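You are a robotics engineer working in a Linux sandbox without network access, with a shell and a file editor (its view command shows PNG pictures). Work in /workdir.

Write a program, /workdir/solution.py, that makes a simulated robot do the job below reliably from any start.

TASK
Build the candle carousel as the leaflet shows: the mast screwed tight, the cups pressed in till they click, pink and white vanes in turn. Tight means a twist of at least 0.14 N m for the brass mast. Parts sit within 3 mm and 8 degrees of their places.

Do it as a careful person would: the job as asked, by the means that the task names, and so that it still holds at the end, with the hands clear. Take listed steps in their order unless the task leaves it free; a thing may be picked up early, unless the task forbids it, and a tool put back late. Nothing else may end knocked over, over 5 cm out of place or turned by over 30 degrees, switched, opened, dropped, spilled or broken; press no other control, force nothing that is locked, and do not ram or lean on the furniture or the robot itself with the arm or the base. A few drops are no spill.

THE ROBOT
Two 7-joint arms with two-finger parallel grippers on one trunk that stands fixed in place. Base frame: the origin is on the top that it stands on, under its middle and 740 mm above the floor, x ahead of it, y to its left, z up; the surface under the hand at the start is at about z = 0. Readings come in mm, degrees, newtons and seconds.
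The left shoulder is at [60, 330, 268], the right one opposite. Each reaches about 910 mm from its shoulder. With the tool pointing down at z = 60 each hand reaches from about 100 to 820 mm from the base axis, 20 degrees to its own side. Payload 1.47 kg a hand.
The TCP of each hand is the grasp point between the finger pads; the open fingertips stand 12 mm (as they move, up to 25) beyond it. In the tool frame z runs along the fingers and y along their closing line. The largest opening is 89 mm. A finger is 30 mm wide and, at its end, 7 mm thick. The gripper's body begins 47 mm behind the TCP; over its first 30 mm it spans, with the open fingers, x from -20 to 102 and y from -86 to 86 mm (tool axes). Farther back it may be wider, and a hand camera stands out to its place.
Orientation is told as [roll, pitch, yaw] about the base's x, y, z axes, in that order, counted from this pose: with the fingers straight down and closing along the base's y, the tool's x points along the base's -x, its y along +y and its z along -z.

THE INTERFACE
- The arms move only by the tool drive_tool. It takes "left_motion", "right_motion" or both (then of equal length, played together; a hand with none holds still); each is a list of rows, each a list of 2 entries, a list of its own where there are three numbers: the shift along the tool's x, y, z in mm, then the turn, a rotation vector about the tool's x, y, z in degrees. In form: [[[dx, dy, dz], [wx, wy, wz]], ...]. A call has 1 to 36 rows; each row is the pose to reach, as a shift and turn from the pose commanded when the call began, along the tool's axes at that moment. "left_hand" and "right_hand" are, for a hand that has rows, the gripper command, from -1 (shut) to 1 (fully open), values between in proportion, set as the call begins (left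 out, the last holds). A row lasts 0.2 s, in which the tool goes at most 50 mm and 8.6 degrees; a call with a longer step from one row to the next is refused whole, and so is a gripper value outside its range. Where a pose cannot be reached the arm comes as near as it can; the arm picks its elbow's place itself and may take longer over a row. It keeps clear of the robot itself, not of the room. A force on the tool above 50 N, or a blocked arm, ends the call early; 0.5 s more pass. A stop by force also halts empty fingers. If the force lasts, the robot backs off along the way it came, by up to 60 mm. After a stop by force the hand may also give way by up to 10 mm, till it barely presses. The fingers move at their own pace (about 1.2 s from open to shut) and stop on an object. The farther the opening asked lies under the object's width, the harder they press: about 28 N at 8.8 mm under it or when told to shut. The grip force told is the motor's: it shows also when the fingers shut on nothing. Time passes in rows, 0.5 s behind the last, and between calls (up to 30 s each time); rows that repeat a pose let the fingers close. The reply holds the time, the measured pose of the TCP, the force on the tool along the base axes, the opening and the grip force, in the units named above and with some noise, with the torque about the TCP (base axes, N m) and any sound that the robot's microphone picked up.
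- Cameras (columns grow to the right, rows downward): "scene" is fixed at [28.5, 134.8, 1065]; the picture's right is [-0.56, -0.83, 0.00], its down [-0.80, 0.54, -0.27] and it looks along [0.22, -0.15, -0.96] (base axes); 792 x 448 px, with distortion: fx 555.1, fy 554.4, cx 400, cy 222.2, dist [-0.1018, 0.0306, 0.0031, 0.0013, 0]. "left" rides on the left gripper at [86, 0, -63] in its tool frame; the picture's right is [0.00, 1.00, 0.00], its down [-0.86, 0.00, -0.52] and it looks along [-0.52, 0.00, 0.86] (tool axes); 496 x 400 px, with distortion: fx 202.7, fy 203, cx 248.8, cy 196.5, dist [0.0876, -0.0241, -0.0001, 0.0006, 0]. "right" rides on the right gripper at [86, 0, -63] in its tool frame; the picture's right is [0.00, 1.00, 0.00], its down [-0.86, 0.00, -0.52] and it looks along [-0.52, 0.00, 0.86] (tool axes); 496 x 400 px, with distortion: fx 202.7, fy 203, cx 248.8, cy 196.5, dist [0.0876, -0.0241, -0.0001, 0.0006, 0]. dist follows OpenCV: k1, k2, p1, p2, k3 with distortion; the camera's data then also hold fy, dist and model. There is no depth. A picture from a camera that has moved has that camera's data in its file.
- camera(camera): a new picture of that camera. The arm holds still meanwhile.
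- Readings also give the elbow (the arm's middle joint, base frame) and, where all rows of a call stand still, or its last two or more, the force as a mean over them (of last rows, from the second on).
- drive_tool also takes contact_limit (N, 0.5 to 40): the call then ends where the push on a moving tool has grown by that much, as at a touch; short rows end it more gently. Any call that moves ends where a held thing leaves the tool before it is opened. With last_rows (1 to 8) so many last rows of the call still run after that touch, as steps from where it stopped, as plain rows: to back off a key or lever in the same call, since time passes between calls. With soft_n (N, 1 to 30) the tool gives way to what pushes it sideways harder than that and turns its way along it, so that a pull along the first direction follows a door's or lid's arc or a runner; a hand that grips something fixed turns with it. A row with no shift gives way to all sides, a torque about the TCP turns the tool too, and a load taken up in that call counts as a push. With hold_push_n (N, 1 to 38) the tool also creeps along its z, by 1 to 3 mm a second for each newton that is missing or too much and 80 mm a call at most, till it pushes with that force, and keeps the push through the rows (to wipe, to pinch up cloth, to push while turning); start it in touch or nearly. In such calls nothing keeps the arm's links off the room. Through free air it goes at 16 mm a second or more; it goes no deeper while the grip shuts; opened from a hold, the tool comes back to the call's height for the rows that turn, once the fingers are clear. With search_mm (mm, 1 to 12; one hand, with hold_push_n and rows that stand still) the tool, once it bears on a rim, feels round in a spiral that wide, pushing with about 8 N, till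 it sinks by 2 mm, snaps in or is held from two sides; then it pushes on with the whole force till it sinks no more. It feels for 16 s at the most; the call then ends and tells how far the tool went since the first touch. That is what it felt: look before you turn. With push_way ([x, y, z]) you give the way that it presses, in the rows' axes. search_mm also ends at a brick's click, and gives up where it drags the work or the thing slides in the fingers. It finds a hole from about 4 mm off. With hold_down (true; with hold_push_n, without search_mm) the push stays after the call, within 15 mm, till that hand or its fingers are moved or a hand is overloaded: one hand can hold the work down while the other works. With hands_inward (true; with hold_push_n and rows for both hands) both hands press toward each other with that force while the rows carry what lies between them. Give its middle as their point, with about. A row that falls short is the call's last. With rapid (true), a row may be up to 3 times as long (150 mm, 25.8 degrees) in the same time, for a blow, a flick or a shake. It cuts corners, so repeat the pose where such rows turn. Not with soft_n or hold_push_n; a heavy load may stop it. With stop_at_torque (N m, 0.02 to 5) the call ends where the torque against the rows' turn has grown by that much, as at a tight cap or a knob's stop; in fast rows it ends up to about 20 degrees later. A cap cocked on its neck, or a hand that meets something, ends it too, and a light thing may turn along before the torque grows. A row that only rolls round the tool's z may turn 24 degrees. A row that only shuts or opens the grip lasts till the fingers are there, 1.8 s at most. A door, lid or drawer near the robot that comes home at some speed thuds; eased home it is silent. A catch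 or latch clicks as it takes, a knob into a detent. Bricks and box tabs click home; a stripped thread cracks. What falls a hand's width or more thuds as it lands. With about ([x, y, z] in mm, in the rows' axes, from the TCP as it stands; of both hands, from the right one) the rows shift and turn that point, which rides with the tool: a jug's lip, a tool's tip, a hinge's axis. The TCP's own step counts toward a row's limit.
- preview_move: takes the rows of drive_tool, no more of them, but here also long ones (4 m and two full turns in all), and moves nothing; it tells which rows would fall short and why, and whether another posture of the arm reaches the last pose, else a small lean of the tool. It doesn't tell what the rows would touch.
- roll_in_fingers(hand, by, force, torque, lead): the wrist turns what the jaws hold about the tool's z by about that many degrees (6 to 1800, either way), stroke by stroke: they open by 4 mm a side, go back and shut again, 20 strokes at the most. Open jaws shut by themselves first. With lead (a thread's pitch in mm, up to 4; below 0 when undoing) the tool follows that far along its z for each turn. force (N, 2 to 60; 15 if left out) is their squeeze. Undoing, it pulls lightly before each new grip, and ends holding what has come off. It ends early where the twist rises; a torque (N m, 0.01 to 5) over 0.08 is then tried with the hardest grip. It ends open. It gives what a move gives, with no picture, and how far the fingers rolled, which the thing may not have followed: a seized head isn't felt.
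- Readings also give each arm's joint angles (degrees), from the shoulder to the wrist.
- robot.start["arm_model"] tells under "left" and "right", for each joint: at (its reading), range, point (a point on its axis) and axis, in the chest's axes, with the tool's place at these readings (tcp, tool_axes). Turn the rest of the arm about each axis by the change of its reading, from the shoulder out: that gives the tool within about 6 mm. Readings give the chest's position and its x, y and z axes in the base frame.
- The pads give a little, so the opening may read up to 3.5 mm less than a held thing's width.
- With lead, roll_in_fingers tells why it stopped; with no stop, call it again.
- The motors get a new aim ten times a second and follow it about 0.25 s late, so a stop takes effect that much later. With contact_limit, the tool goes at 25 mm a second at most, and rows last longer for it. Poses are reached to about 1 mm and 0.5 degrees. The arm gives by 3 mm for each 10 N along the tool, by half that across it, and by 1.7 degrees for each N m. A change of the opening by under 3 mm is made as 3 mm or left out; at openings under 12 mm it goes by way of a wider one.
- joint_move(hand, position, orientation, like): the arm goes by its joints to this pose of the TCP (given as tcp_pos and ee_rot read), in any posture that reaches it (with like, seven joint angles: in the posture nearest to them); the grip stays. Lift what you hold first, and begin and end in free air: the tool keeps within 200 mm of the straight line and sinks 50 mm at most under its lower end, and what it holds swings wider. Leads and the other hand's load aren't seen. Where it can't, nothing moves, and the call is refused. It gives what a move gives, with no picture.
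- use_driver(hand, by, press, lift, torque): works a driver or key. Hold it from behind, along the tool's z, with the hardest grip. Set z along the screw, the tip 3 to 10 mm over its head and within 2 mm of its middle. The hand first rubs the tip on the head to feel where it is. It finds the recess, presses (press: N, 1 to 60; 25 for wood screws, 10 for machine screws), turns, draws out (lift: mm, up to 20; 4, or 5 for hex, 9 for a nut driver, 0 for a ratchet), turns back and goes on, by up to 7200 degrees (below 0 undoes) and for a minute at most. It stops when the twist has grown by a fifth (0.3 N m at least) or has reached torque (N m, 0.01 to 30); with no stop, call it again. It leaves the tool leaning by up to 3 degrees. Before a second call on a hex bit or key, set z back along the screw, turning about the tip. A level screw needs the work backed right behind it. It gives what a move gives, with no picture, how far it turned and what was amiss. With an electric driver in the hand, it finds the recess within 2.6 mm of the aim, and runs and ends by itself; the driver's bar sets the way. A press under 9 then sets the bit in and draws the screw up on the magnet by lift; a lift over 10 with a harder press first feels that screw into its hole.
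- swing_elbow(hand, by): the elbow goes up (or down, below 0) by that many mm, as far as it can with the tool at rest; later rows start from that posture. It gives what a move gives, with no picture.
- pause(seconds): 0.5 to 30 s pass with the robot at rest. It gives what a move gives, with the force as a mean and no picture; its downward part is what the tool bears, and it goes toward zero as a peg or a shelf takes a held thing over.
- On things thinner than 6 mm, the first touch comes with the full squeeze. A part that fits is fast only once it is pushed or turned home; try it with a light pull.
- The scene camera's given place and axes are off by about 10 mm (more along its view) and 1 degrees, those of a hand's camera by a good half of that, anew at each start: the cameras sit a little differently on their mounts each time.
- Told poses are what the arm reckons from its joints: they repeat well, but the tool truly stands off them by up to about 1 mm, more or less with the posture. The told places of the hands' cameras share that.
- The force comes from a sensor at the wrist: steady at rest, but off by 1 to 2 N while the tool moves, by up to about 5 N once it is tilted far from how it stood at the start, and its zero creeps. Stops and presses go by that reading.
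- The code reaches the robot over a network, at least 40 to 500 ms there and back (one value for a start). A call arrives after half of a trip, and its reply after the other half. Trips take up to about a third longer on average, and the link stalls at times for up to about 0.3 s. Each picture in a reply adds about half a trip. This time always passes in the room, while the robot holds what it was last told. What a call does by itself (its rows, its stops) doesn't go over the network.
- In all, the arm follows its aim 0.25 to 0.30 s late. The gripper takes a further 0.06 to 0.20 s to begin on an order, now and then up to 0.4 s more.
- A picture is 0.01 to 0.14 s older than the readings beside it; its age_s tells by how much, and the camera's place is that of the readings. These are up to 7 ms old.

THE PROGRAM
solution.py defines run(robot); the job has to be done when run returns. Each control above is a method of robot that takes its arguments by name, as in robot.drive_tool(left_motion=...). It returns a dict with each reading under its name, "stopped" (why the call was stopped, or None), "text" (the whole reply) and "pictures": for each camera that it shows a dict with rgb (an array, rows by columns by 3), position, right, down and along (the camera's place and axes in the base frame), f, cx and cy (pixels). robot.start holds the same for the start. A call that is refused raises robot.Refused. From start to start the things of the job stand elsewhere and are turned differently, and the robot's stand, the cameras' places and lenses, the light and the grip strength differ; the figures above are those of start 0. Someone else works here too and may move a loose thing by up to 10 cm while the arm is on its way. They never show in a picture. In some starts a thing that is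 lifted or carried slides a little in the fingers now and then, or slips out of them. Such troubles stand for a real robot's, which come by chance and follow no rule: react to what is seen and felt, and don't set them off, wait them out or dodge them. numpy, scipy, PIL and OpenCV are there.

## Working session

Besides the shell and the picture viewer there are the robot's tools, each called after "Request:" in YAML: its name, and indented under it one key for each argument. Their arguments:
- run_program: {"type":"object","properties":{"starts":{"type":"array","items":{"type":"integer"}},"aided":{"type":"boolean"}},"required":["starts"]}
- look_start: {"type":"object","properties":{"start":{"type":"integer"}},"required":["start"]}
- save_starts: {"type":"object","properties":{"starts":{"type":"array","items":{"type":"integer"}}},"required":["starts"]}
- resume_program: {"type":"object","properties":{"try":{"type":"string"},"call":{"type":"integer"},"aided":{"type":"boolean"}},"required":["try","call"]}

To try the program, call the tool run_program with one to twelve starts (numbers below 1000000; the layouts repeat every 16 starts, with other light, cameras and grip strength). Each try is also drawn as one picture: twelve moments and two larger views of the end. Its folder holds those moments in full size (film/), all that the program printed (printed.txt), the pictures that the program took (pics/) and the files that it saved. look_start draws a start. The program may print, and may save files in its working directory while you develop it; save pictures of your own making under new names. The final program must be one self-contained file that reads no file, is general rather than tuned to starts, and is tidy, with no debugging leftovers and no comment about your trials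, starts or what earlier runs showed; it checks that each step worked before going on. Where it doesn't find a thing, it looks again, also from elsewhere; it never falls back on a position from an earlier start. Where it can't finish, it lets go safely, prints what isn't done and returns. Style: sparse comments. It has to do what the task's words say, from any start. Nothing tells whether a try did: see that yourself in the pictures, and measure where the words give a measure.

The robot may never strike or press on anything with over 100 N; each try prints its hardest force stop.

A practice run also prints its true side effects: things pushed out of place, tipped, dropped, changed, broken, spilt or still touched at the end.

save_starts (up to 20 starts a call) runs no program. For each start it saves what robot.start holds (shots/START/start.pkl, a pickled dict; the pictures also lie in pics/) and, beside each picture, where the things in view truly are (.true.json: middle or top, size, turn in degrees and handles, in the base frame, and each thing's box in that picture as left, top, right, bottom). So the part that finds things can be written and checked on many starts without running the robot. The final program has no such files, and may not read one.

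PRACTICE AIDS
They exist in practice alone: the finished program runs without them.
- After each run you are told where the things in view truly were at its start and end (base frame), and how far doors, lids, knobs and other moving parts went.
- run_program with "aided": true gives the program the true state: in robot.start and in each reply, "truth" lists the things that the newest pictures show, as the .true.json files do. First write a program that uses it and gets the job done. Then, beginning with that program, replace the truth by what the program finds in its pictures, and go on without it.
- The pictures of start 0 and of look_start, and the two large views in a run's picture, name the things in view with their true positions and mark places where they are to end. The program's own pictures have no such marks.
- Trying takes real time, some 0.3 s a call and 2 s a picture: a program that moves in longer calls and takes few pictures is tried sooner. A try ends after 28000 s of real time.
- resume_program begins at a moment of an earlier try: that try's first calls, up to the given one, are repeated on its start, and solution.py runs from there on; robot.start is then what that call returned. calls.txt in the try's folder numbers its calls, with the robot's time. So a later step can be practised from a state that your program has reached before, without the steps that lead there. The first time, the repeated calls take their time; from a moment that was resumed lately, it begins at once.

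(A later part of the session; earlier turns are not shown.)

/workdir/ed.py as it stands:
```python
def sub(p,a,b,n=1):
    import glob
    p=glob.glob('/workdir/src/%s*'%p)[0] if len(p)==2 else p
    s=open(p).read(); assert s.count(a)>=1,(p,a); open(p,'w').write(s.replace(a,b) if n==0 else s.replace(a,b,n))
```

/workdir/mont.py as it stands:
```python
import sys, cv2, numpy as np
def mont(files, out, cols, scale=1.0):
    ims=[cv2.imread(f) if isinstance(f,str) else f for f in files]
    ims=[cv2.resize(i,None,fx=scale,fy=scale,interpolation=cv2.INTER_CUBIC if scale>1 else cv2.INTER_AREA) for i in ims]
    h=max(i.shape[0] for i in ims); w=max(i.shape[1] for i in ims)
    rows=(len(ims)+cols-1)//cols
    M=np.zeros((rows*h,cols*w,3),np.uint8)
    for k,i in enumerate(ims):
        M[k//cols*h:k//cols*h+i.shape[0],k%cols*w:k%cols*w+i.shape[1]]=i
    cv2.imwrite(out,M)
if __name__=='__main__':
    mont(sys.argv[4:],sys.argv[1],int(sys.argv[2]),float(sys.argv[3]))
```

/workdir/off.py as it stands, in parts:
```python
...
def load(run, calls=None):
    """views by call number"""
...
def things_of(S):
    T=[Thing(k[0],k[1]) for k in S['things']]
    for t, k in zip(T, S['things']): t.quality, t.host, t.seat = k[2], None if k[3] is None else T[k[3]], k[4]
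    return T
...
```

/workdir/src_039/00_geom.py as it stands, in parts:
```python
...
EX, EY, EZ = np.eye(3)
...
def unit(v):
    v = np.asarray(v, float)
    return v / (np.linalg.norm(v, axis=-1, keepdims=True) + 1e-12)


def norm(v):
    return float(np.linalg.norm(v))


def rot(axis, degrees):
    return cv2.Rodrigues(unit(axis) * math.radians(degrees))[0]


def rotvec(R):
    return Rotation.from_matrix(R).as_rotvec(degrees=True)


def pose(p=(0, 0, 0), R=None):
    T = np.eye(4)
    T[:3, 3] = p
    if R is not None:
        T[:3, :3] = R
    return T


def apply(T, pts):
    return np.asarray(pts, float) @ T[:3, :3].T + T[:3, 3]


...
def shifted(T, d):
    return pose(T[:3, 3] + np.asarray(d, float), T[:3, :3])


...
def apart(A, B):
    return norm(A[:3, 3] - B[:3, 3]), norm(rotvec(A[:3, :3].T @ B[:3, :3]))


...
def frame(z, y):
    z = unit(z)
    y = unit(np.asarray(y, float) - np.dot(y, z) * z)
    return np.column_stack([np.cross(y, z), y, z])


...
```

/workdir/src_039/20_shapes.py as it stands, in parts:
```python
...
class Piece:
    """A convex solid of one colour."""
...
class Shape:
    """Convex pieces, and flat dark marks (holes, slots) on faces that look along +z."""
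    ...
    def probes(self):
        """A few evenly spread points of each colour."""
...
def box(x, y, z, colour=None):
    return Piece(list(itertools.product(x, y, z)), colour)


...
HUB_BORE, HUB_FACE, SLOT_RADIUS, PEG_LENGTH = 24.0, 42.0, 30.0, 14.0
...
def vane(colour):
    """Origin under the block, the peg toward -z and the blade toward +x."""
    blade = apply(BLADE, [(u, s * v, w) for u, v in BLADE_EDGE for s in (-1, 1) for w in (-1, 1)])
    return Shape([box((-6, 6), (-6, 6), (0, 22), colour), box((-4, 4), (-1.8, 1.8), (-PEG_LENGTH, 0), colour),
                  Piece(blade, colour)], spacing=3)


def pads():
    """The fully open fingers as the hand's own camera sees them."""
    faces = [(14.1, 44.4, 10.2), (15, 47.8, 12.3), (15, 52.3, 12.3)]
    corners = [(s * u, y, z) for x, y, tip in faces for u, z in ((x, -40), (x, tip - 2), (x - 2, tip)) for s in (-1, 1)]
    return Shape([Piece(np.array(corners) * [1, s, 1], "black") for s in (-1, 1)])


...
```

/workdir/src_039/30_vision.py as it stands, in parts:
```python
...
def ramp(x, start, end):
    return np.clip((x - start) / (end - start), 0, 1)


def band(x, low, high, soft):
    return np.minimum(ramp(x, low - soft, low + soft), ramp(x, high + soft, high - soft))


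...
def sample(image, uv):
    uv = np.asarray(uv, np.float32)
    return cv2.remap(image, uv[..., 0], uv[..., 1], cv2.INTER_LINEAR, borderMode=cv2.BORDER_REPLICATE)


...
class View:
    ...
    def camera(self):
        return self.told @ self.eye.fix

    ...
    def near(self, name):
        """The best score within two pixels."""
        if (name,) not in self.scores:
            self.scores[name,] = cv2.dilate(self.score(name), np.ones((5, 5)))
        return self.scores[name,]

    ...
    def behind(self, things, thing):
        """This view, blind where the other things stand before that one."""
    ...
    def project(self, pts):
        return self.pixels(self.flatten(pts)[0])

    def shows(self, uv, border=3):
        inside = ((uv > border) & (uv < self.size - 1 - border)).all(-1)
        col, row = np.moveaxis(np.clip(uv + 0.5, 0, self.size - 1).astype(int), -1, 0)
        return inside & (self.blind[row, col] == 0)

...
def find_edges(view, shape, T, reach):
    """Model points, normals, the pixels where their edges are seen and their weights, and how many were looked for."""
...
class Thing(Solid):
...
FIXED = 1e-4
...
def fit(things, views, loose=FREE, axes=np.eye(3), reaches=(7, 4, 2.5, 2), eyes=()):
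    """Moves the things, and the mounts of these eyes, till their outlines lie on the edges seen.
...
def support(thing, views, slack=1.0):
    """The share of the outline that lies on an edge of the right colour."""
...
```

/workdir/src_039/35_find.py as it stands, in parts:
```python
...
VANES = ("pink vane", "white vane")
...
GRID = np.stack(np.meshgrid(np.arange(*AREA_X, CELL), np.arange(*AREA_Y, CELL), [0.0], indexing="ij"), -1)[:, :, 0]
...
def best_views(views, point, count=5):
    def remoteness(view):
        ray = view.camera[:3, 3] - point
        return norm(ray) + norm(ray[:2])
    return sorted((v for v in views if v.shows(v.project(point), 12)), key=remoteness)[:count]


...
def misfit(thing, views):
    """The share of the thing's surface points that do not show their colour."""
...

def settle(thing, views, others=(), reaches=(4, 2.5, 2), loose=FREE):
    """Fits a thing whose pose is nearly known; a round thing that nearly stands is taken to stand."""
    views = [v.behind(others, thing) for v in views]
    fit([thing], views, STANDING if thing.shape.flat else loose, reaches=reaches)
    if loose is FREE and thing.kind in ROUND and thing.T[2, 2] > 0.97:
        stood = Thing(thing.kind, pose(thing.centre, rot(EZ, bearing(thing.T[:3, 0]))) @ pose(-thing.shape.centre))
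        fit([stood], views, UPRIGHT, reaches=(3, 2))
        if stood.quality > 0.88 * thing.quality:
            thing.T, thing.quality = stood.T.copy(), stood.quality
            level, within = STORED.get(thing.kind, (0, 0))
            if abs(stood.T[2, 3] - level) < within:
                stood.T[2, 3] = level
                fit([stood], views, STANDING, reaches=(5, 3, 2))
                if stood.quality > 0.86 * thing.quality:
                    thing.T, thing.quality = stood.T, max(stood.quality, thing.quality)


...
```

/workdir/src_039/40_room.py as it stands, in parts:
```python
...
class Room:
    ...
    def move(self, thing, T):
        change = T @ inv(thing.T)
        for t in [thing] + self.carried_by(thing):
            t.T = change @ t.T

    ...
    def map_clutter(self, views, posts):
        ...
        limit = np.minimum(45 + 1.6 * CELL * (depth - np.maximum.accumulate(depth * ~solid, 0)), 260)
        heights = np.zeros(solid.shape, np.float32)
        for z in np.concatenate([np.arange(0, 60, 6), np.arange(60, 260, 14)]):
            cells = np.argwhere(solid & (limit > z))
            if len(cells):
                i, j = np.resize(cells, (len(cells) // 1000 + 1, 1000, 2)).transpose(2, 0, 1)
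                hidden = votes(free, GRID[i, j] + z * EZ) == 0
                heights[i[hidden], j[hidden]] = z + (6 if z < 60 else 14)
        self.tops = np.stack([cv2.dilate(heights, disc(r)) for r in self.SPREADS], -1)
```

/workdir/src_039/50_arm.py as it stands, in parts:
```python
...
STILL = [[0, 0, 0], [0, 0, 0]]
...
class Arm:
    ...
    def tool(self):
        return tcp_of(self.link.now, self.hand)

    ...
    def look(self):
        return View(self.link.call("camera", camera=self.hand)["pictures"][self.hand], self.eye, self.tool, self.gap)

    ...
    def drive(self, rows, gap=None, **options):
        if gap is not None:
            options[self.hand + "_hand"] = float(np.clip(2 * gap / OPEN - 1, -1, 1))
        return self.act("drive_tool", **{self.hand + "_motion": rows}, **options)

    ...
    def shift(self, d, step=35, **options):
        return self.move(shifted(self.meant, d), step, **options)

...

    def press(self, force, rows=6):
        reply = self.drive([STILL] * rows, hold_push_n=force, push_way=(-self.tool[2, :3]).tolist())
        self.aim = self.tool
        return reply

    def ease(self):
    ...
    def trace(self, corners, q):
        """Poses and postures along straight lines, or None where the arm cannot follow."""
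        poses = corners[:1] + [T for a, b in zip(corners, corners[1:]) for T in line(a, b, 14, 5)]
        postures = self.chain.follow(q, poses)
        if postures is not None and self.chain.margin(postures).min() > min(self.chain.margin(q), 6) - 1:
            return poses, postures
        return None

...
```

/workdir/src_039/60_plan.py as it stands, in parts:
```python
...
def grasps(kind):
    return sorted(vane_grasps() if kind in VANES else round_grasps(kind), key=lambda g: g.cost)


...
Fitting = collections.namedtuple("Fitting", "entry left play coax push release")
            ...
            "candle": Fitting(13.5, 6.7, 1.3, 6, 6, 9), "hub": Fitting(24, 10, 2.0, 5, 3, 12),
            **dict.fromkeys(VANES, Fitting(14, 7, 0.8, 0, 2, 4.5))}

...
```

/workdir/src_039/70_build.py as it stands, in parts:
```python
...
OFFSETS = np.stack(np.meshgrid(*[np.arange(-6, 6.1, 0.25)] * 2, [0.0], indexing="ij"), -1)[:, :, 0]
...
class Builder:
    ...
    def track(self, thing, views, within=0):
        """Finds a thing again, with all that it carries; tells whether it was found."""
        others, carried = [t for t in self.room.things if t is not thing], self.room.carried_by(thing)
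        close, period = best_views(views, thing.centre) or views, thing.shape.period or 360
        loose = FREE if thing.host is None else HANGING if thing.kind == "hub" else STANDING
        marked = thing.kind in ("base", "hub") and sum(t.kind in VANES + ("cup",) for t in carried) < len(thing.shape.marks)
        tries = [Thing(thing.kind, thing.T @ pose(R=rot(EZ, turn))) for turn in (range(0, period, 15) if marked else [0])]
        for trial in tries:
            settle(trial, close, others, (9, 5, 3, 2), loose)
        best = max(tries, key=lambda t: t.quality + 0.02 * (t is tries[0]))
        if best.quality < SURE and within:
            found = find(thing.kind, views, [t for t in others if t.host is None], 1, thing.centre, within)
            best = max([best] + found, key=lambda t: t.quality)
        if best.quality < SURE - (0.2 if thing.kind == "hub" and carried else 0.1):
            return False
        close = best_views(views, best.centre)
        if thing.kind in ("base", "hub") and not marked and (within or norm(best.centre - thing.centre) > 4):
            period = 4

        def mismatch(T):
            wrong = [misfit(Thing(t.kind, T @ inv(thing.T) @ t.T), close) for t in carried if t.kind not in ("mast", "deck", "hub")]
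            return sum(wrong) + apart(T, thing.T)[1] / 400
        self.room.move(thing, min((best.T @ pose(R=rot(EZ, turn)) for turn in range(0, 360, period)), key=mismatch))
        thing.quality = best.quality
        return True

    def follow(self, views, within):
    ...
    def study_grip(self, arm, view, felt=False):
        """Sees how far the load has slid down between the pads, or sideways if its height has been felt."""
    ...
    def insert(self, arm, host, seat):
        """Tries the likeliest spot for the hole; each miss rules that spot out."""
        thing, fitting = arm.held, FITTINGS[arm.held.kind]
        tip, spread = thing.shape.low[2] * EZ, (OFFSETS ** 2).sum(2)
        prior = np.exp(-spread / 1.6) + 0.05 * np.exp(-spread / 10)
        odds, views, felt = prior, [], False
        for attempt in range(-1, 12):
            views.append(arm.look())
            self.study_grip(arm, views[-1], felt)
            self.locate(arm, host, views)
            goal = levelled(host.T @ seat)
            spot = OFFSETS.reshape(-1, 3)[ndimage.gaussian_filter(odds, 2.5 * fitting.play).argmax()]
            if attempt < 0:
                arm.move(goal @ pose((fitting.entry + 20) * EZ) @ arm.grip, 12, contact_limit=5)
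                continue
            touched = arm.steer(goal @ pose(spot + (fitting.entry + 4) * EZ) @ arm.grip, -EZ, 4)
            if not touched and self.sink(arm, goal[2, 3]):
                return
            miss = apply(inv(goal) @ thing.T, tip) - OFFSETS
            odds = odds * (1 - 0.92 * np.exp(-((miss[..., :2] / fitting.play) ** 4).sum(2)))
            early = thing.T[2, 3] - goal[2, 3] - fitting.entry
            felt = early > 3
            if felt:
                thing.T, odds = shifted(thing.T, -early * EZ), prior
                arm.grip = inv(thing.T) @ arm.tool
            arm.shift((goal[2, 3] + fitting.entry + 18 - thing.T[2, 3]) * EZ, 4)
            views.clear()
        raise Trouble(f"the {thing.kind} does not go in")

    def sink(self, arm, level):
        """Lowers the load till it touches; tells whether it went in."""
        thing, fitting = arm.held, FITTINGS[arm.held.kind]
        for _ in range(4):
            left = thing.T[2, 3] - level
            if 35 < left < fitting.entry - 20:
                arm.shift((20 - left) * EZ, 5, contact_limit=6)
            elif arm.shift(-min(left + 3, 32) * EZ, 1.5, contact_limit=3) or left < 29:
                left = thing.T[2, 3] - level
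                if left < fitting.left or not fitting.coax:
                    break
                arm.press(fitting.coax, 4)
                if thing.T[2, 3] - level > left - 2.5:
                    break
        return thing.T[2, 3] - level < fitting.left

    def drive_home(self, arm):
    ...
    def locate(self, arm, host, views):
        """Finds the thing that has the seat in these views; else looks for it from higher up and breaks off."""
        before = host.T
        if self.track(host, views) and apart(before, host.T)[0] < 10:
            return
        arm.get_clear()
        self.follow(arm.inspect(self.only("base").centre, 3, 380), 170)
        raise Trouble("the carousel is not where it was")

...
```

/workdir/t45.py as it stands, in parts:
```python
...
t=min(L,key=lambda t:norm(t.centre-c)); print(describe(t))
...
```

View /workdir/v/a.png

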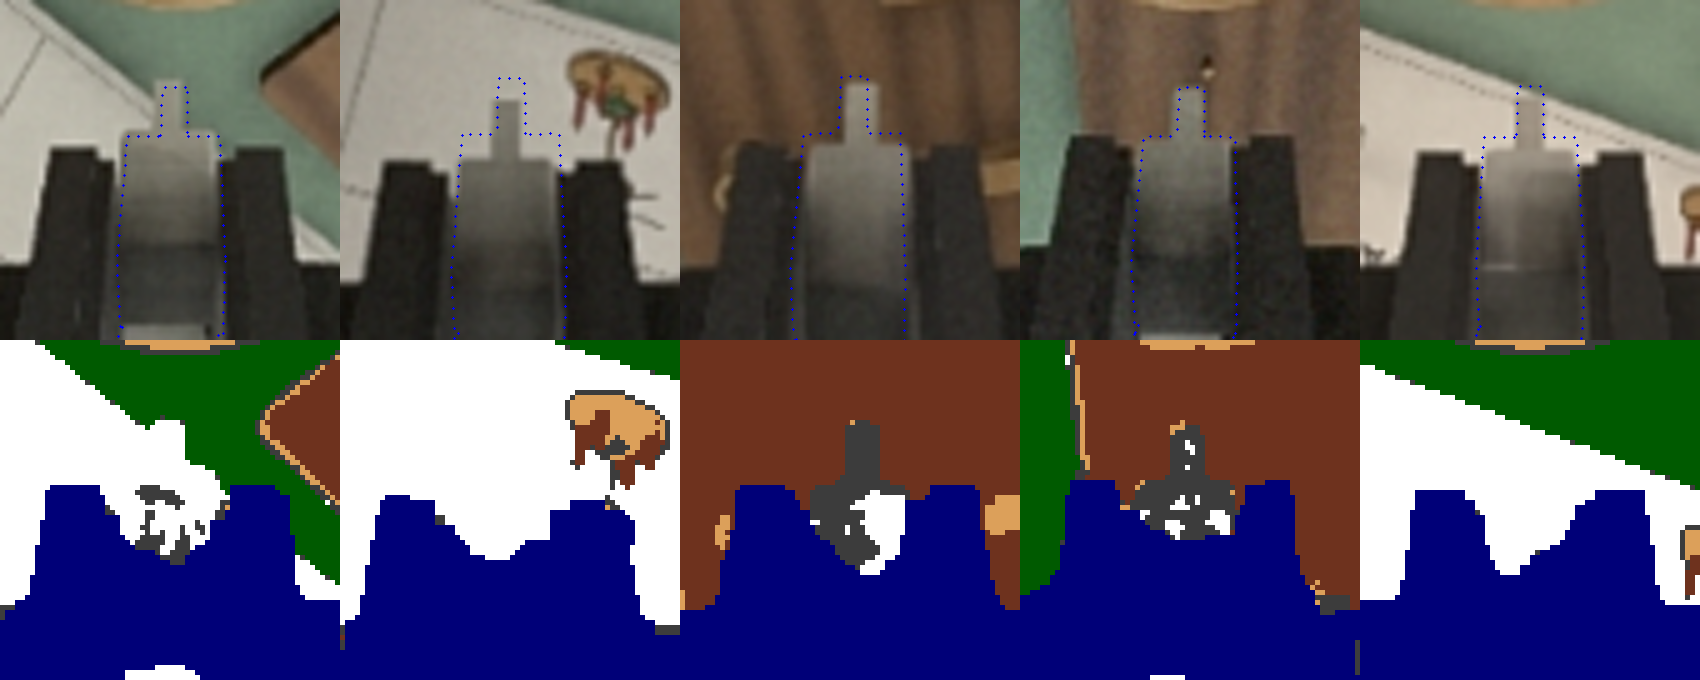

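```bash
cd /workdir && cat > p1.py <<'EOF'
from ed import sub
sub('20', '''    "white vane": vane("white"),
''', '''    "white vane": vane("white"),
    "held white vane": vane("pale"),
''')
sub('30', '''        "pink": lambda''', '''        "pale": lambda: (band(a, 0.07, 0.31, 0.03), band(b, -0.03, 0.26, 0.03), ramp(light, -0.95, -0.7)),
        "pink": lambda''')
sub('30', '''    merit = np.minimum(drop, 1)''', '''    if "pale" in colours:  # it may stand before something white
        drop = np.maximum(drop, 0.8 * inside[:, 2:-6] * ramp(change / (rgb[:, 2:-6, 1] + 20), 0.015, 0.07))
    merit = np.minimum(drop, 1)''')
sub('30', '''    def covers(self, point):''', '''    def in_hand(self, shift=(0, 0, 0)):
        """A copy to be fitted to close views of the load."""
        return Thing("held " * (self.kind == "white vane") + self.kind, shifted(self.T, shift))

    def covers(self, point):''')
sub('70', '''    def study_grip(self, arm, view, felt=False):
        """Sees how far the load has slid down between the pads, or sideways if its height has been felt."""
        thing, closing = arm.held, arm.tool[:3, 1]
        down = unit(closing * closing[2] - EZ + 0.01 * arm.tool[:3, 2])
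        axes = frame(np.cross(down, closing) if felt else down, closing)
        slide, swivel = (FIXED, FIXED, 4, FIXED, FIXED, FIXED), (3, FIXED, 3, FIXED, 5, FIXED)
        best = max(0.2, support(thing, [view]) - 0.03)
        for starts, loose in (([0], slide), ([-6, 6, 12, 18, 24, 30], slide), ([0] * (thing.kind not in ("cup", "candle")), swivel)):
            trials = [Thing(thing.kind, shifted(thing.T, start * axes[:, 2])) for start in starts]
            for trial in trials:
                fit([trial], [view], loose, axes, reaches=(7, 4, 2.5, 2))
            for trial in sorted(trials, key=lambda t: t.quality)[-1:]:
                if trial.quality > best:
                    thing.T, best = trial.T, trial.quality
            best = max(0.35, support(thing, [view]) + 0.12)
        arm.grip = inv(thing.T) @ arm.tool
''', '''    def study_grip(self, arm, view, across=FIXED, downward=4):
        """Sees how the load sits between the pads, given how far it may be off across and downward."""
        thing, closing = arm.held, arm.tool[:3, 1]
        axes = frame(closing * closing[2] - EZ + 0.01 * arm.tool[:3, 2], closing)
        slide, swivel = (across, FIXED, downward, FIXED, FIXED, FIXED), (3, FIXED, 3, FIXED, 5, FIXED)
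        far = axes[:, 2 if downward > across else 0]
        best = max(0.2, support(thing.in_hand(), [view]) - 0.03)
        for starts, loose in (([0], slide), ([-6, 6, 12, 18, 24, 30], slide), ([0] * (thing.kind not in ("cup", "candle")), swivel)):
            trials = [thing.in_hand(start * far) for start in starts]
            for trial in trials:
                fit([trial], [view], loose, axes, reaches=(7, 4, 2.5, 2))
            for trial in sorted(trials, key=lambda t: t.quality)[-1:]:
                if trial.quality > best:
                    thing.T, best = trial.T, trial.quality
            best = max(0.35, support(thing.in_hand(), [view]) + 0.12)
        arm.grip = inv(thing.T) @ arm.tool
''')
sub('70', '''        arm.grip = grasp.T @ pose(off[:3, 3] * [1, 0, 1], rot(EY, rotvec(off[:3, :3])[1]))
''', '''        arm.grip = grasp.T @ pose(off[:3, 3] * [1, 0, 1], rot(EY, rotvec(off[:3, :3])[1]))
        thing.T = arm.tool @ inv(arm.grip)
''')
sub('70', '''        seen = Thing(thing.kind, thing.T)
        fit([seen], [giver.look()''', '''        seen = thing.in_hand()
        fit([seen], [giver.look()''')
sub('70', '''        self.study_grip(taker, taker.look())
''', '''        self.study_grip(taker, taker.look(), 1.5, 1.6)
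''')
EOF
python p1.py
cat > t57.py <<'EOF'
exec(open('off.py').read())
# held-vane grips at put: error vs truth in the vane frame, before/after study_grip
class A: pass
rows=[]
for run in ['039_start%d'%k for k in (0,1,2,3,5,6)]:
    SS=pickle.load(open('runs/%s/states.pkl'%run,'rb'))
    lines=open('runs/%s/trace.txt'%run).read().split('\n'); n=0; want=[]; key=None
    for l in lines:
        if l.startswith('# '): n=int(l.split()[1])
        if l.startswith('>> put'): key=n; cnt=0
        elif l.startswith('>> ') or l.startswith('===='): key=None
        if l.startswith('   grip') and key is not None:
            cnt+=1
            a=[x for x in SS[key]['arms'] if x[4]][0]
            if SS[key]['things'][a[4]][0] in VANES and cnt<=2: want.append((key,n))
    SS,V=load(run,[k for _,k in want])
    for key,k in want:
        v=V[k]; T=things_of(SS[key]); a=[x for x in SS[key]['arms'] if x[4]][0]; t=T[a[4]]
        g=grasps(t.kind)[a[5]]; arm=A(); arm.held=t; arm.tool=v.tool; arm.grip=g.T; t.T=v.tool@inv(g.T)
        c=[u for u in v.truth if 'vane' in u['name'] and norm(np.array(u['centre'])-t.centre)<25]
        if not c: continue
        err=lambda: t.T[:3,:3].T@(np.array(c[0]['centre'])-t.centre)
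        e0=err(); Builder.study_grip(None,arm,v,1.5,1.6); e1=err()
        rows.append((t.kind[0]=='w',*e0,*e1))
        print(run[4:],k,t.kind[:3],'nominal',e0.round(1),'after',e1.round(1),'ray %.1f'%(e1[0]+0.8*e1[2]),'q%.2f'%support(t.in_hand(),[v]),'tilt',c[0]['tilt'])
R=np.array(rows)
for w in (0,1):
    r=R[R[:,0]==w]; print(w,np.median(r[:,1:],0),r[:,1:].std(0))
EOF
python t57.py
```

```text
start0 621 pin nominal [ 0.1  0.1 -0.2] after [-1.1  0.1  0.2] ray -0.9 q0.42 tilt 1
start0 623 pin nominal [ 0.2 -0.7  0.4] after [-0.8 -0.7  0.2] ray -0.7 q0.34 tilt 1
start0 679 whi nominal [-1.  -0.4  0. ] after [-1.1 -0.4  0.4] ray -0.7 q0.68 tilt 0
start0 681 whi nominal [-0.5 -0.3 -0.4] after [-0.4 -0.3 -0.3] ray -0.7 q0.64 tilt 0
start0 778 whi nominal [-0.2 -0.2 -0.1] after [ 0.  -0.2 -0.1] ray -0.1 q0.60 tilt 1
start0 780 whi nominal [-0.5  0.2 -0.6] after [-0.5  0.2  0.3] ray -0.2 q0.66 tilt 1
start0 910 pin nominal [-0.3 -0.9  0.1] after [-1.2 -0.9 -0.1] ray -1.3 q0.52 tilt 0
start0 912 pin nominal [-0.3 -0.2  0.6] after [-1.1 -0.2  0.7] ray -0.5 q0.54 tilt 0
start0 987 whi nominal [-0.6 -0.1 -0.3] after [ 0.4 -0.1 -1.2] ray -0.6 q0.51 tilt 0
start0 989 whi nominal [-0.  -0.2 -0.3] after [ 0.8 -0.2 -0.9] ray 0.1 q0.60 tilt 0
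start0 1086 whi nominal [-0.8 -0.  -0.4] after [ 0.6 -0.  -1.6] ray -0.7 q0.58 tilt 1
start0 1088 whi nominal [-0.2 -0.6 -0.2] after [ 1.  -0.6 -1.5] ray -0.2 q0.50 tilt 0
start0 1207 pin nominal [-7.1 -1.8  1.4] after [-2.7 -1.8  1.4] ray -1.6 q0.53 tilt 4
start0 1209 pin nominal [-7.1 -1.3  1.4] after [-0.8 -1.3 -2.3] ray -2.6 q0.51 tilt 4
start0 1425 pin nominal [-0.1  0.3 -0.5] after [ 0.7  0.3 -1.9] ray -0.8 q0.63 tilt 1
start0 1427 pin nominal [ 0.1 -0.5 -0.8] after [ 0.9 -0.5 -2.2] ray -0.9 q0.55 tilt 1
start0 1498 whi nominal [ 0.6 -0.4 -0.5] after [-0.  -0.4 -0.6] ray -0.5 q0.63 tilt 0
start0 1500 whi nominal [ 0.1 -0.9 -1.2] after [-0.6 -0.9 -1.1] ray -1.5 q0.67 tilt 0
start0 1519 whi nominal [ 0.3 -0.6 -1. ] after [-0.4 -0.6 -1.1] ray -1.2 q0.70 tilt 0
start0 1521 whi nominal [ 0.  -0.5 -0.5] after [-0.7 -0.5 -0.6] ray -1.2 q0.68 tilt 0
start1 596 pin nominal [-0.5  0.2 -2.8] after [ 3.2  0.2 -1. ] ray 2.4 q0.61 tilt 3
start1 598 pin nominal [-1.  -0.1 -2.9] after [ 2.8 -0.1 -1.2] ray 1.8 q0.56 tilt 1
start1 666 whi nominal [-0.8 -0.1 -0.2] after [ 0.  -0.1 -0.3] ray -0.2 q0.48 tilt 0
start1 668 whi nominal [-0.8 -0.5 -0.2] after [-0.3 -0.5 -0.3] ray -0.6 q0.42 tilt 0
start1 788 pin nominal [-0.8 -0.4  0.6] after [-0.6 -0.4 -0.9] ray -1.3 q0.33 tilt 1
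start1 790 pin nominal [-0.9  0.1  0.1] after [-1.2  0.1 -0.9] ray -1.9 q0.36 tilt 0
start1 861 whi nominal [-2.9 -1.4  3.1] after [-3.1 -1.4  0.8] ray -2.4 q0.53 tilt 1
start1 863 whi nominal [-3.5 -1.1  2.9] after [-3.9 -1.1  0.7] ray -3.3 q0.60 tilt 1
start2 779 pin nominal [0.2 0.  0.2] after [-0.4  0.   0. ] ray -0.4 q0.43 tilt 0
start2 781 pin nominal [-0.2  0.1 -0.3] after [-1.1  0.1 -0.6] ray -1.6 q0.45 tilt 0
start2 854 whi nominal [ 2.1 -0.4  0.2] after [ 0.3 -0.4 -1.4] ray -0.8 q0.70 tilt 1
start2 856 whi nominal [ 1.8  0.1 -0.9] after [ 0.   0.1 -1.8] ray -1.4 q0.65 tilt 1
start2 1072 pin nominal [-1.   0.1 -0.1] after [-0.6  0.1 -0.9] ray -1.3 q0.50 tilt 1
start2 1074 pin nominal [-0.7 -0.1 -0.9] after [-0.4 -0.1 -1.1] ray -1.3 q0.40 tilt 1
start2 1137 whi nominal [ 0.5 -0.2 -0.1] after [-0.3 -0.2 -0.5] ray -0.7 q0.70 tilt 0
start2 1139 whi nominal [ 1.2 -0.  -1. ] after [ 0.6 -0.  -1.6] ray -0.6 q0.73 tilt 1
start2 1219 whi nominal [ 0.5 -0.6  1. ] after [-1.1 -0.6 -0.4] ray -1.4 q0.60 tilt 1
start2 1221 whi nominal [-0.   0.2  1.1] after [-1.5  0.2  0.1] ray -1.4 q0.50 tilt 1
start2 1318 whi nominal [-0.  -0.7  1. ] after [-1.5 -0.7 -0.2] ray -1.7 q0.64 tilt 1
start2 1320 whi nominal [ 0.2 -0.3  0.7] after [-1.2 -0.3 -0.3] ray -1.5 q0.62 tilt 0
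start3 890 pin nominal [ 0.2  0.9 -0.7] after [-0.9  0.9 -0.4] ray -1.3 q0.43 tilt 1
start3 892 pin nominal [-0.6  0.5 -0.4] after [-1.3  0.5 -1. ] ray -2.1 q0.47 tilt 1
start3 960 whi nominal [-0.2 -0.4  1. ] after [-0.6 -0.4 -0.1] ray -0.7 q0.44 tilt 1
start3 962 whi nominal [ 0.5 -0.2  1.7] after [-0.1 -0.2  0.7] ray 0.5 q0.39 tilt 1
start3 1084 pin nominal [-0.  -0.   0.1] after [ 0.3 -0.  -1.5] ray -0.9 q0.56 tilt 1
start3 1086 pin nominal [-0.2 -0.2  0.4] after [ 0.4 -0.2 -1.5] ray -0.9 q0.45 tilt 1
start3 1170 whi nominal [-0.3 -0.2 -1.1] after [-1.1 -0.2 -0.1] ray -1.1 q0.66 tilt 0
start3 1172 whi nominal [-1.1 -0.3 -0.4] after [-1.4 -0.3  0.3] ray -1.2 q0.70 tilt 0
start3 1237 pin nominal [-0.5 -0.   0.3] after [-0.3 -0.  -0.4] ray -0.7 q0.56 tilt 1
start3 1239 pin nominal [-0.5 -0.2 -0.4] after [-0.1 -0.2 -1.3] ray -1.2 q0.51 tilt 1
start5 558 pin nominal [ 0.4 -0.7 -1.1] after [ 0.4 -0.7 -1.3] ray -0.6 q0.65 tilt 1
start5 560 pin nominal [ 0.1 -0.7 -0.7] after [-0.1 -0.7 -1.3] ray -1.1 q0.51 tilt 0
start5 683 whi nominal [ 1.   0.7 -0.9] after [-0.2  0.7 -0.4] ray -0.5 q0.50 tilt 0
start5 685 whi nominal [ 0.6 -0.  -0.7] after [-0.7 -0.  -0.2] ray -0.9 q0.44 tilt 0
start5 756 pin nominal [-0.5  0.2  0.1] after [-0.3  0.2 -0.1] ray -0.4 q0.48 tilt 1
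start5 758 pin nominal [-1.1  0.1  0.2] after [-0.8  0.1 -0.2] ray -1.0 q0.41 tilt 1
start5 815 whi nominal [-1.   0.1  0.3] after [-1.1  0.1 -0. ] ray -1.2 q0.66 tilt 0
start5 817 whi nominal [-0.7  0.1 -0.1] after [-0.7  0.1 -0.4] ray -1.0 q0.67 tilt 0
start5 959 pin nominal [-0.3  0.1 -0.6] after [-0.4  0.1  0.4] ray -0.1 q0.48 tilt 0
start5 961 pin nominal [ 0.6  0.3 -0.6] after [-0.   0.3  0.2] ray 0.1 q0.36 tilt 1
start5 1026 whi nominal [-0.1  0.3 -0.3] after [-0.3  0.3 -1.3] ray -1.4 q0.68 tilt 1
start5 1028 whi nominal [ 0.5 -0.   0.1] after [ 0.4 -0.  -1.1] ray -0.5 q0.60 tilt 1
start6 618 pin nominal [ 0.5  0.2 -0.2] after [-0.3  0.2 -1.7] ray -1.7 q0.54 tilt 1
start6 620 pin nominal [ 0.8  0.  -0.2] after [-0.1  0.  -1.6] ray -1.3 q0.44 tilt 1
start6 688 whi nominal [ 0.4 -1.1 -1.9] after [ 0.  -1.1 -0.8] ray -0.6 q0.64 tilt 3
start6 690 whi nominal [ 0.2 -0.5 -1.9] after [-0.3 -0.5 -0.6] ray -0.8 q0.61 tilt 3
start6 880 pin nominal [ 0.4  0.  -0.4] after [-1.   0.  -0.3] ray -1.3 q0.40 tilt 1
start6 882 pin nominal [ 0.4 -0.1  0.3] after [-1.  -0.1  0.5] ray -0.7 q0.38 tilt 1
start6 979 pin nominal [ 0.5  0.2 -0.1] after [-0.5  0.2  0. ] ray -0.5 q0.52 tilt 1
start6 981 pin nominal [0.6 0.2 0.5] after [-0.7  0.2  0.5] ray -0.2 q0.45 tilt 1
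start6 1140 whi nominal [0.5 0.5 0.2] after [-0.1  0.5 -2. ] ray -1.6 q0.51 tilt 1
start6 1142 whi nominal [ 0.4  0.5 -0.2] after [ 0.1  0.5 -2. ] ray -1.6 q0.63 tilt 1
start6 1249 whi nominal [ 0.2 -0.8 -0. ] after [-0.4 -0.8 -0.9] ray -1.2 q0.67 tilt 0
start6 1251 whi nominal [-0.  -0.1  0.1] after [-0.2 -0.1 -0.7] ray -0.7 q0.65 tilt 0
0 [-0.21  0.02 -0.13 -0.45  0.02 -0.74] [1.71 0.49 0.86 1.06 0.49 0.88]
1 [-0.01 -0.19 -0.21 -0.33 -0.19 -0.46] [1.   0.44 1.02 0.92 0.44 0.73]
```

```bash
cd /workdir && cat > t58.py <<'EOF'
exec(open('t57.py').read().split("    for key,k in want:")[0]+'''
    for key,k in want:
        v=V[k]; T=things_of(SS[key]); a=[x for x in SS[key]['arms'] if x[4]][0]; t=T[a[4]]
        g=grasps(t.kind)[a[5]]; t.T=v.tool@inv(g.T)
        c=[u for u in v.truth if 'vane' in u['name'] and norm(np.array(u['centre'])-t.centre)<1.6]
        if not c or g.T[0,0]>0: continue
        h=t.in_hand(); pts,nrm,hit,_,n=find_edges(v,h.shape,h.T,4)
        miss=((hit-v.project(apply(h.T,pts)))*nrm).sum(1)
        tip=(pts[:,2]<-13.9)&(abs(nrm[:,1])>.9); sh=(abs(pts[:,2])<.1)&(abs(nrm[:,1])>.9); l=(pts[:,2]<-2)&(nrm[:,0]<-.9); r=(pts[:,2]<-2)&(nrm[:,0]>.9)
        rows.append([int(run[-1]),v.hand=='left',t.kind[0]=='w']+[np.median(miss[m]) if m.any() else np.nan for m in (tip,sh,l,r)])
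''')
R=np.array(rows)
for s in (0,1,2,3,5,6):
  for h in (0,1):
    r=R[(R[:,0]==s)&(R[:,1]==h)]
    if len(r): print(s,h,len(r),np.nanmedian(r[:,3:],0))
for w in (0,1): print(w,np.nanmedian(R[R[:,2]==w][:,3:],0))
EOF
python t58.py 2>&1 | grep -v Warn
```

```text
0 0 4 [-0.49 -0.96  1.    0.96]
0 1 14 [ 0.23  0.12  0.63 -0.09]
1 1 4 [-0.09 -0.06  1.21 -0.94]
2 1 10 [-1.03 -1.5  -0.53  1.05]
3 1 9 [-0.86 -1.02  0.84 -0.04]
5 0 2 [-0.02  0.08  0.12  1.38]
5 1 10 [-0.22 -0.69  0.11  0.87]
6 1 10 [-0.93 -1.9   0.28  0.4 ]
0 [-0.82 -1.    0.24  0.54]
1 [-0.05 -0.94  0.41  0.23]
```

```bash
cd /workdir && cat > t59.py <<'EOF'
import re,numpy as np
np.set_printoptions(precision=2,suppress=True)
for s in (0,1,2,3,5,6):
    L=open('runs/039_start%d/trace.txt'%s).read().split('\n'); R=[]
    for a,b in zip(L,L[1:]):
        if a.startswith('   grip') and b.startswith('   track hub') and 'TRUE' in a and 'TRUE' in b:
            yaw=np.radians(float(a.split(' y')[-1])); e=np.array(re.search(r'TRUE \[(.*?)\]',b).group(1).split(),float); g=np.array(re.search(r'TRUE \[(.*?)\]',a).group(1).split(),float)
            c,sn=np.cos(yaw),np.sin(yaw); R.append([c*e[0]+sn*e[1],-sn*e[0]+c*e[1],e[2],c*g[0]+sn*g[1],-sn*g[0]+c*g[1],g[2]])
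    print(s,len(R),np.median(R,0),np.std(R,0))
EOF
python t59.py
```

```text
0 67 [ 0.28  0.15  0.3  -1.03 -0.85  0.2 ] [0.41 0.7  0.   1.43 0.63 1.28]
1 15 [-0.07  0.81  0.3  -0.5   0.01 -1.1 ] [0.41 0.31 0.   1.15 0.5  1.07]
2 42 [-0.03 -0.69  0.3  -0.6   0.01 -0.1 ] [0.46 0.46 0.   1.32 0.45 0.57]
3 19 [-0.05  0.41  0.3  -0.39 -0.26 -0.5 ] [0.27 0.28 0.   0.7  0.44 1.2 ]
5 20 [ 0.22  0.04  0.3  -0.17 -0.03 -0.7 ] [0.4  0.35 0.   0.52 0.36 0.4 ]
6 35 [ 0.44 -0.33  0.3  -0.91  0.12  0.2 ] [0.59 0.4  0.   0.66 0.45 0.75]
```

```bash
cd /workdir && cat > p2.py <<'EOF'
from ed import sub
sub('20', '''    return Shape([box((-6, 6), (-6, 6), (0, 22), colour), box((-4, 4), (-1.8, 1.8), (-PEG_LENGTH, 0), colour),
                  Piece(blade, colour)], spacing=3)''', '''    block, peg = ([(s * x, t * y, z) for x, y, z in sections for s in (-1, 1) for t in (-1, 1)] for sections in (
        ((5, 5, 0), (6, 6, 1.1), (6, 6, 22)), ((3.2, 1.5, -PEG_LENGTH), (4, 1.95, 0.8 - PEG_LENGTH), (4, 1.95, 0))))
    return Shape([Piece(part, colour) for part in (block, peg, blade)], spacing=3)''')
sub('70', '''slide, swivel = (across, FIXED, downward, FIXED, FIXED, FIXED), (3, FIXED, 3, FIXED, 5, FIXED)''',
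 '''slide, swivel = (across, 0.3, downward, FIXED, FIXED, FIXED), (3, 0.3, 3, FIXED, 5, FIXED)''')
EOF
python p2.py; python t57.py | awk 'NR%4==0 || /^[01] /'
```

```text
start0 681 whi nominal [-0.5 -0.3 -0.4] after [ 0.5 -0.1 -0.7] ray -0.0 q0.67 tilt 0
start0 912 pin nominal [-0.3 -0.2  0.6] after [-0.  -0.1  0.3] ray 0.2 q0.55 tilt 0
start0 1088 whi nominal [-0.2 -0.6 -0.2] after [ 1.7 -0.  -1.6] ray 0.4 q0.66 tilt 0
start0 1427 pin nominal [ 0.1 -0.5 -0.8] after [ 1.2 -0.1 -2.2] ray -0.6 q0.64 tilt 1
start0 1521 whi nominal [ 0.  -0.5 -0.5] after [ 0.4 -0.4 -1. ] ray -0.5 q0.72 tilt 0
start1 790 pin nominal [-0.9  0.1  0.1] after [-0.5  0.4 -1. ] ray -1.4 q0.46 tilt 0
start2 781 pin nominal [-0.2  0.1 -0.3] after [ 0.4 -0.2 -1.5] ray -0.9 q0.57 tilt 0
start2 1074 pin nominal [-0.7 -0.1 -0.9] after [-0.5 -0.3 -1.2] ray -1.4 q0.39 tilt 1
start2 1221 whi nominal [-0.   0.2  1.1] after [-0.  -0.2 -0.7] ray -0.6 q0.63 tilt 1
start3 892 pin nominal [-0.6  0.5 -0.4] after [-0.7  0.4 -1.4] ray -1.8 q0.51 tilt 1
start3 1086 pin nominal [-0.2 -0.2  0.4] after [ 0.8  0.1 -1.1] ray -0.2 q0.49 tilt 1
start3 1239 pin nominal [-0.5 -0.2 -0.4] after [ 0.5 -0.1 -1.5] ray -0.7 q0.50 tilt 1
start5 685 whi nominal [ 0.6 -0.  -0.7] after [ 0.1 -0.3 -0.6] ray -0.4 q0.52 tilt 0
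start5 817 whi nominal [-0.7  0.1 -0.1] after [ 0.6  0.2 -1. ] ray -0.2 q0.69 tilt 0
start5 1028 whi nominal [ 0.5 -0.   0.1] after [ 1.2 -0.2 -1.5] ray 0.0 q0.63 tilt 1
start6 690 whi nominal [ 0.2 -0.5 -1.9] after [ 0.8 -0.5 -1.1] ray -0.1 q0.64 tilt 3
start6 981 pin nominal [0.6 0.2 0.5] after [ 0.7 -0.  -0.2] ray 0.5 q0.53 tilt 1
start6 1251 whi nominal [-0.  -0.1  0.1] after [ 0.9 -0.1 -1.2] ray -0.0 q0.66 tilt 0
0 [-0.15  0.02 -0.07  0.34 -0.08 -0.9 ] [1.76 0.5  0.57 0.82 0.48 0.76]
1 [-0.01 -0.19 -0.21  0.66 -0.17 -1.05] [1.   0.44 1.02 0.87 0.43 0.81]
```

```bash
cd /workdir && cat > p3.py <<'EOF'
from ed import sub
sub('70', '''    def study_grip(self, arm, view, across=FIXED, downward=4):
        """Sees how the load sits between the pads, given how far it may be off across and downward."""
        thing, closing = arm.held, arm.tool[:3, 1]
        axes = frame(closing * closing[2] - EZ + 0.01 * arm.tool[:3, 2], closing)
        slide, swivel = (across, 0.3, downward, FIXED, FIXED, FIXED), (3, 0.3, 3, FIXED, 5, FIXED)
        far = axes[:, 2 if downward > across else 0]
''', '''    def study_grip(self, arm, view, way=-EZ):
        """Sees how far the load has slid along that way between the pads."""
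        thing, closing = arm.held, arm.tool[:3, 1]
        axes = frame(way - closing * np.dot(closing, way) + 0.01 * arm.tool[:3, 2], closing)
        slide, swivel = (FIXED, 0.3, 4, FIXED, FIXED, FIXED), (1, 0.3, 3, FIXED, 5, FIXED)
''')
sub('70', 'thing.in_hand(start * far)', 'thing.in_hand(start * axes[:, 2])')
sub('70', '''        self.study_grip(taker, taker.look(), 1.5, 1.6)
''', '''        view = taker.look()
        self.study_grip(taker, view, -view.camera[:3, 1])
''')
EOF
python p3.py; sed -i 's/arm,v,1.5,1.6/arm,v,-v.camera[:3,1]/' t57.py; python t57.py | awk '/ 1207| 1209| 596| 598| 861| 863| 854| 856/ || /^[01] /'
```

```text
start0 1207 pin nominal [-7.1 -1.8  1.4] after [-2.8 -1.7  4. ] ray 0.3 q0.43 tilt 4
start0 1209 pin nominal [-7.1 -1.3  1.4] after [-3.1 -1.2  3.8] ray -0.1 q0.45 tilt 4
start1 861 whi nominal [-2.9 -1.4  3.1] after [-3.8 -0.9  2.4] ray -1.9 q0.58 tilt 1
start1 863 whi nominal [-3.5 -1.1  2.9] after [-4.6 -0.8  2.2] ray -2.8 q0.65 tilt 1
start2 854 whi nominal [ 2.1 -0.4  0.2] after [ 0.4 -0.2 -0.9] ray -0.3 q0.69 tilt 1
start2 856 whi nominal [ 1.8  0.1 -0.9] after [ 0.5  0.2 -1.7] ray -0.9 q0.63 tilt 1
0 [-0.15  0.02 -0.07 -0.49 -0.01 -0.31] [1.76 0.5  0.57 0.85 0.49 1.12]
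1 [-0.01 -0.19 -0.21 -0.   -0.15 -0.13] [1.   0.44 1.02 1.1  0.45 0.86]
```

```bash
cd /workdir && cat > p4.py <<'EOF'
from ed import sub
# --- tracking the base's turn
sub('35', '''def settle(thing, views''', '''def evidence(thing, views, others):
    """Above 0 where the views show the thing's colours at its place, below 0 where they show others."""
    votes = [np.zeros(20)]
    for view in (v.behind(others, thing) for v in views):
        for colour, pts in thing.shape.probes.items():
            uv = view.project(apply(thing.T, pts))
            votes.append(np.sign(sample(view.near(colour), uv[None])[0][view.shows(uv)] - 110.0))
    return np.concatenate(votes).mean()


def settle(thing, views''')
sub('70', '''        close = best_views(views, best.centre)
        if thing.kind in ("base", "hub") and not marked and (within or norm(best.centre - thing.centre) > 4):
            period = 4

        def mismatch(T):
            wrong = [misfit(Thing(t.kind, T @ inv(thing.T) @ t.T), close) for t in carried if t.kind not in ("mast", "deck", "hub")]
            return sum(wrong) + apart(T, thing.T)[1] / 400
        self.room.move(thing, min((best.T @ pose(R=rot(EZ, turn)) for turn in range(0, 360, period)), key=mismatch))
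        thing.quality = best.quality
        return True
''', '''        close, moved = best_views(views, best.centre, 3), norm(best.centre - thing.centre) > 4
        if thing.kind in ("base", "hub") and not marked and (within or moved):
            period = 4
        turns = sorted((best.T @ pose(R=rot(EZ, turn)) for turn in range(0, 360, period)), key=lambda T: apart(T, thing.T)[1])

        def doubt(T):
            parts = [Thing(t.kind, T @ inv(thing.T) @ t.T) for t in carried]
            around = parts + [t for t in others if t not in carried]
            shown = sum(evidence(t, close, around) for t in parts if t.kind not in ("mast", "deck", "hub"))
            return min(apart(T, thing.T)[1], 30) / (200 if moved else 50) - shown
        if thing.kind == "base" and not moved:
            turns = [T for T in turns if apart(T, thing.T)[1] < 46]
        self.room.move(thing, min(turns, key=doubt) if len(turns) > 1 else turns[0])
        thing.quality = best.quality
        return True
''')
sub('70', '''        if self.track(host, views) and apart(before, host.T)[0] < 10:''', '''        if self.track(host, views) and np.dot(apart(before, host.T), [1, 0.4]) < 10:''')
# --- inserting
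sub('70', '''        tip, spread = thing.shape.low[2] * EZ, (OFFSETS ** 2).sum(2)
''', '''        tip, spread = thing.shape.low[2] * EZ, OFFSETS ** 2 @ [1, 2.5 if thing.kind in VANES else 1, 0]
''')
sub('70', '''odds, views, felt = prior, [], False''', '''odds, views, way = prior, [], -EZ''')
sub('70', '''self.study_grip(arm, views[-1], felt)''', '''self.study_grip(arm, views[-1], way)''')
sub('70', '''            early = thing.T[2, 3] - goal[2, 3] - fitting.entry
            felt = early > 3
            if felt:
                thing.T, odds = shifted(thing.T, -early * EZ), prior
                arm.grip = inv(thing.T) @ arm.tool
''', '''            early, way = thing.T[2, 3] - goal[2, 3] - fitting.entry, -EZ
            if early > 2.5 or thing.kind in VANES and -fitting.left < early < -2.5:
                thing.T, odds, way = shifted(thing.T, -early * EZ), prior, np.cross(EZ, arm.tool[:3, 1])
                arm.grip = inv(thing.T) @ arm.tool
''')
sub('70', '''        for _ in range(4):
            left = thing.T[2, 3] - level
            if 35 < left < fitting.entry - 20:
                arm.shift((20 - left) * EZ, 5, contact_limit=6)
            elif arm.shift(-min(left + 3, 32) * EZ, 1.5, contact_limit=3) or left < 29:
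                left = thing.T[2, 3] - level
                if left < fitting.left or not fitting.coax:
                    break
                arm.press(fitting.coax, 4)
                if thing.T[2, 3] - level > left - 2.5:
                    break
        return thing.T[2, 3] - level < fitting.left
''', '''        for _ in range(5):
            left = thing.T[2, 3] - level
            if 35 < left < fitting.entry - 20:
                arm.shift((20 - left) * EZ, 5, contact_limit=6)
            elif arm.shift(-min(left + 7, 36) * EZ, 1.5, contact_limit=3):
                left = thing.T[2, 3] - level
                if left < fitting.left:
                    return True
                on_rim = thing.kind in VANES and abs(left - fitting.entry) < 2.5
                arm.press(fitting.coax, 4, **{"search_mm": 3} if on_rim else {})
                if thing.T[2, 3] - level > left - 2.5:
                    break
            elif left < 29:
                break
        return False
''')
sub('60', 'Fitting(14, 7, 0.8, 0, 2, 4.5)', 'Fitting(13.5, 6.5, 1.8, 4, 2, 4.5)')
sub('50', '''    def press(self, force, rows=6):
        reply = self.drive([STILL] * rows, hold_push_n=force, push_way=(-self.tool[2, :3]).tolist())
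        self.aim = self.tool
        return reply
''', '''    def press(self, force, rows=6, **options):
        self.drive([STILL] * rows, hold_push_n=force, push_way=(-self.tool[2, :3]).tolist(), **options)
        self.aim = self.tool
''')
# --- wall
sub('40', '''        self.tops = np.stack([cv2.dilate(heights''', '''        if self.mat.any():  # a wall may stand at the mat's far edge
            heights[GRID[..., 0] > GRID[self.mat][:, 0].max() - 50] = 1000
        self.tops = np.stack([cv2.dilate(heights''')
EOF
python p4.py; cat t45.py why.py; cat t54.py; ls runs | grep -E "^03[0-7]" | tr '\n' ' '
```

```text
exec(open('mock.py').read().split("if __name__")[0])
# why no pick: run key x,y,z
np.set_printoptions(precision=0)
r,key=sys.argv[1],sys.argv[2]; c=np.array(eval(sys.argv[3]),float)
m,b=mocked(glob.glob('runs/'+r+'*')[0],int(key) if key.isdigit() else key); L=b.room.loose(*ROUND,*VANES)
if not L: print('none loose'); sys.exit()
t=min(L,key=lambda t:norm(t.centre-c)); print(describe(t))
P=b.plan(t)
for arm in b.arms:
    solids=arm.scenery(); others=arm.scenery([t]); rows=[]
    for g in grasps(t.kind):
        T=t.T@g.T; tilt=angle_between(T[:3,2],-EZ)
        if tilt<66:
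            g=g.narrowed(); pts,need=arm.cloud(round(g.opening)); W=np.concatenate([apply(backed(T,d),pts) for d in (0,14,32,60)]); N=np.tile(need,4)
            s=[((clearance([u],W,20)-N).min(),getattr(u,'kind','robot')) for u in solids if norm(u.centre-t.centre)<300]+[((arm.room.clearance([],W,20)-N).min(),'clutter/table')]
            up=arm.least_slack(others, [shifted(T, h * EZ) for h in (0, 20, 45, 70)], g.width)
            rows.append((round(float(min(min(s)[0],up)),1),min(s)[1] if min(s)[0]<=up+.5 else 'lift',g.width,round(tilt)))
    picks=P.picks(arm,P.grasps)
    print(arm.hand,sorted(rows,reverse=True)[:7],'picks',len(picks),[(round(p.cost),arm.can_leave(backed(p.tool,60),p.posture),P.onward(arm,p.grasp)[0]) for p in picks[:5]])
def why(self, goal, posture=None):
    q = self.chain.postures([goal])[0][0] if posture is None else posture
    start, solids = self.tool, self.obstacles()
    sl=lambda T,q:self.slack(solids,T,self.gap,q,self.held is not None)
    print('WHY', self.hand, start[:3,3], np.round(self.posture), '%.0f'%sl(start,self.posture), '->', goal[:3,3], np.round(q), '%.0f'%sl(goal,q))
    for h in (340,400,470):
        up=self.way_out(solids,start,self.posture,h,3); down=self.way_out(solids,goal,q,h,3)
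        print(' h',h,'up',up and np.round(up[1]),'down',down and np.round(down[1]))
_ot=Arm.travel
def _travel(s,g,p=None):
    try: return _ot(s,g,p)
    except Trouble:
        why(s,g,p); raise
if os.environ.get('WHY'): Arm.travel=_travel
exec(open('mock.py').read().split("if __name__")[0])
ims=[]
for item in sys.argv[1].split(','):
    r,key=item.split(':'); SS=pickle.load(open(glob.glob('runs/'+r+'*')[0]+'/states.pkl','rb'))
    if key=='first': key=min(k for k in SS if k!='end' and SS[k]['things'])
    S=SS[int(key) if str(key).isdigit() else key]; H=S['heights']
    im=cv2.applyColorMap(np.clip(H,0,255).astype(np.uint8),cv2.COLORMAP_JET); im[H==0]=(90,90,90); im[(H==0)&S['mat']]=(60,130,60)
    for t in things_of(S):
        if not t.shape.flat or 1:
            c=cell_of(apply(t.T,t.shape.points)); im[c[:,0],c[:,1]]=(255,255,255) if not t.shape.flat else (120,170,200)
    m=np.argwhere(S['mat']); print(item,'mat x to',GRID[m[:,0].max(),0,0],'y',GRID[0,m[:,1].min(),1],GRID[0,m[:,1].max(),1])
    ims.append(cv2.resize(im[::-1,::-1],None,fx=1.7,fy=1.7,interpolation=0))
while len(ims)%2: ims.append(ims[0]*0)
cv2.imwrite('v/a.png',np.vstack([np.hstack(ims[i:i+2]) for i in range(0,len(ims),2)]))
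030_start0 031_start0 032_start10 032_start11 032_start12 032_start13 032_start14 032_start15 032_start9 033_start0 033_start1 034_start0 035_start0 036_start0 037_start2 037_start4 037_start6 037_start7 
```

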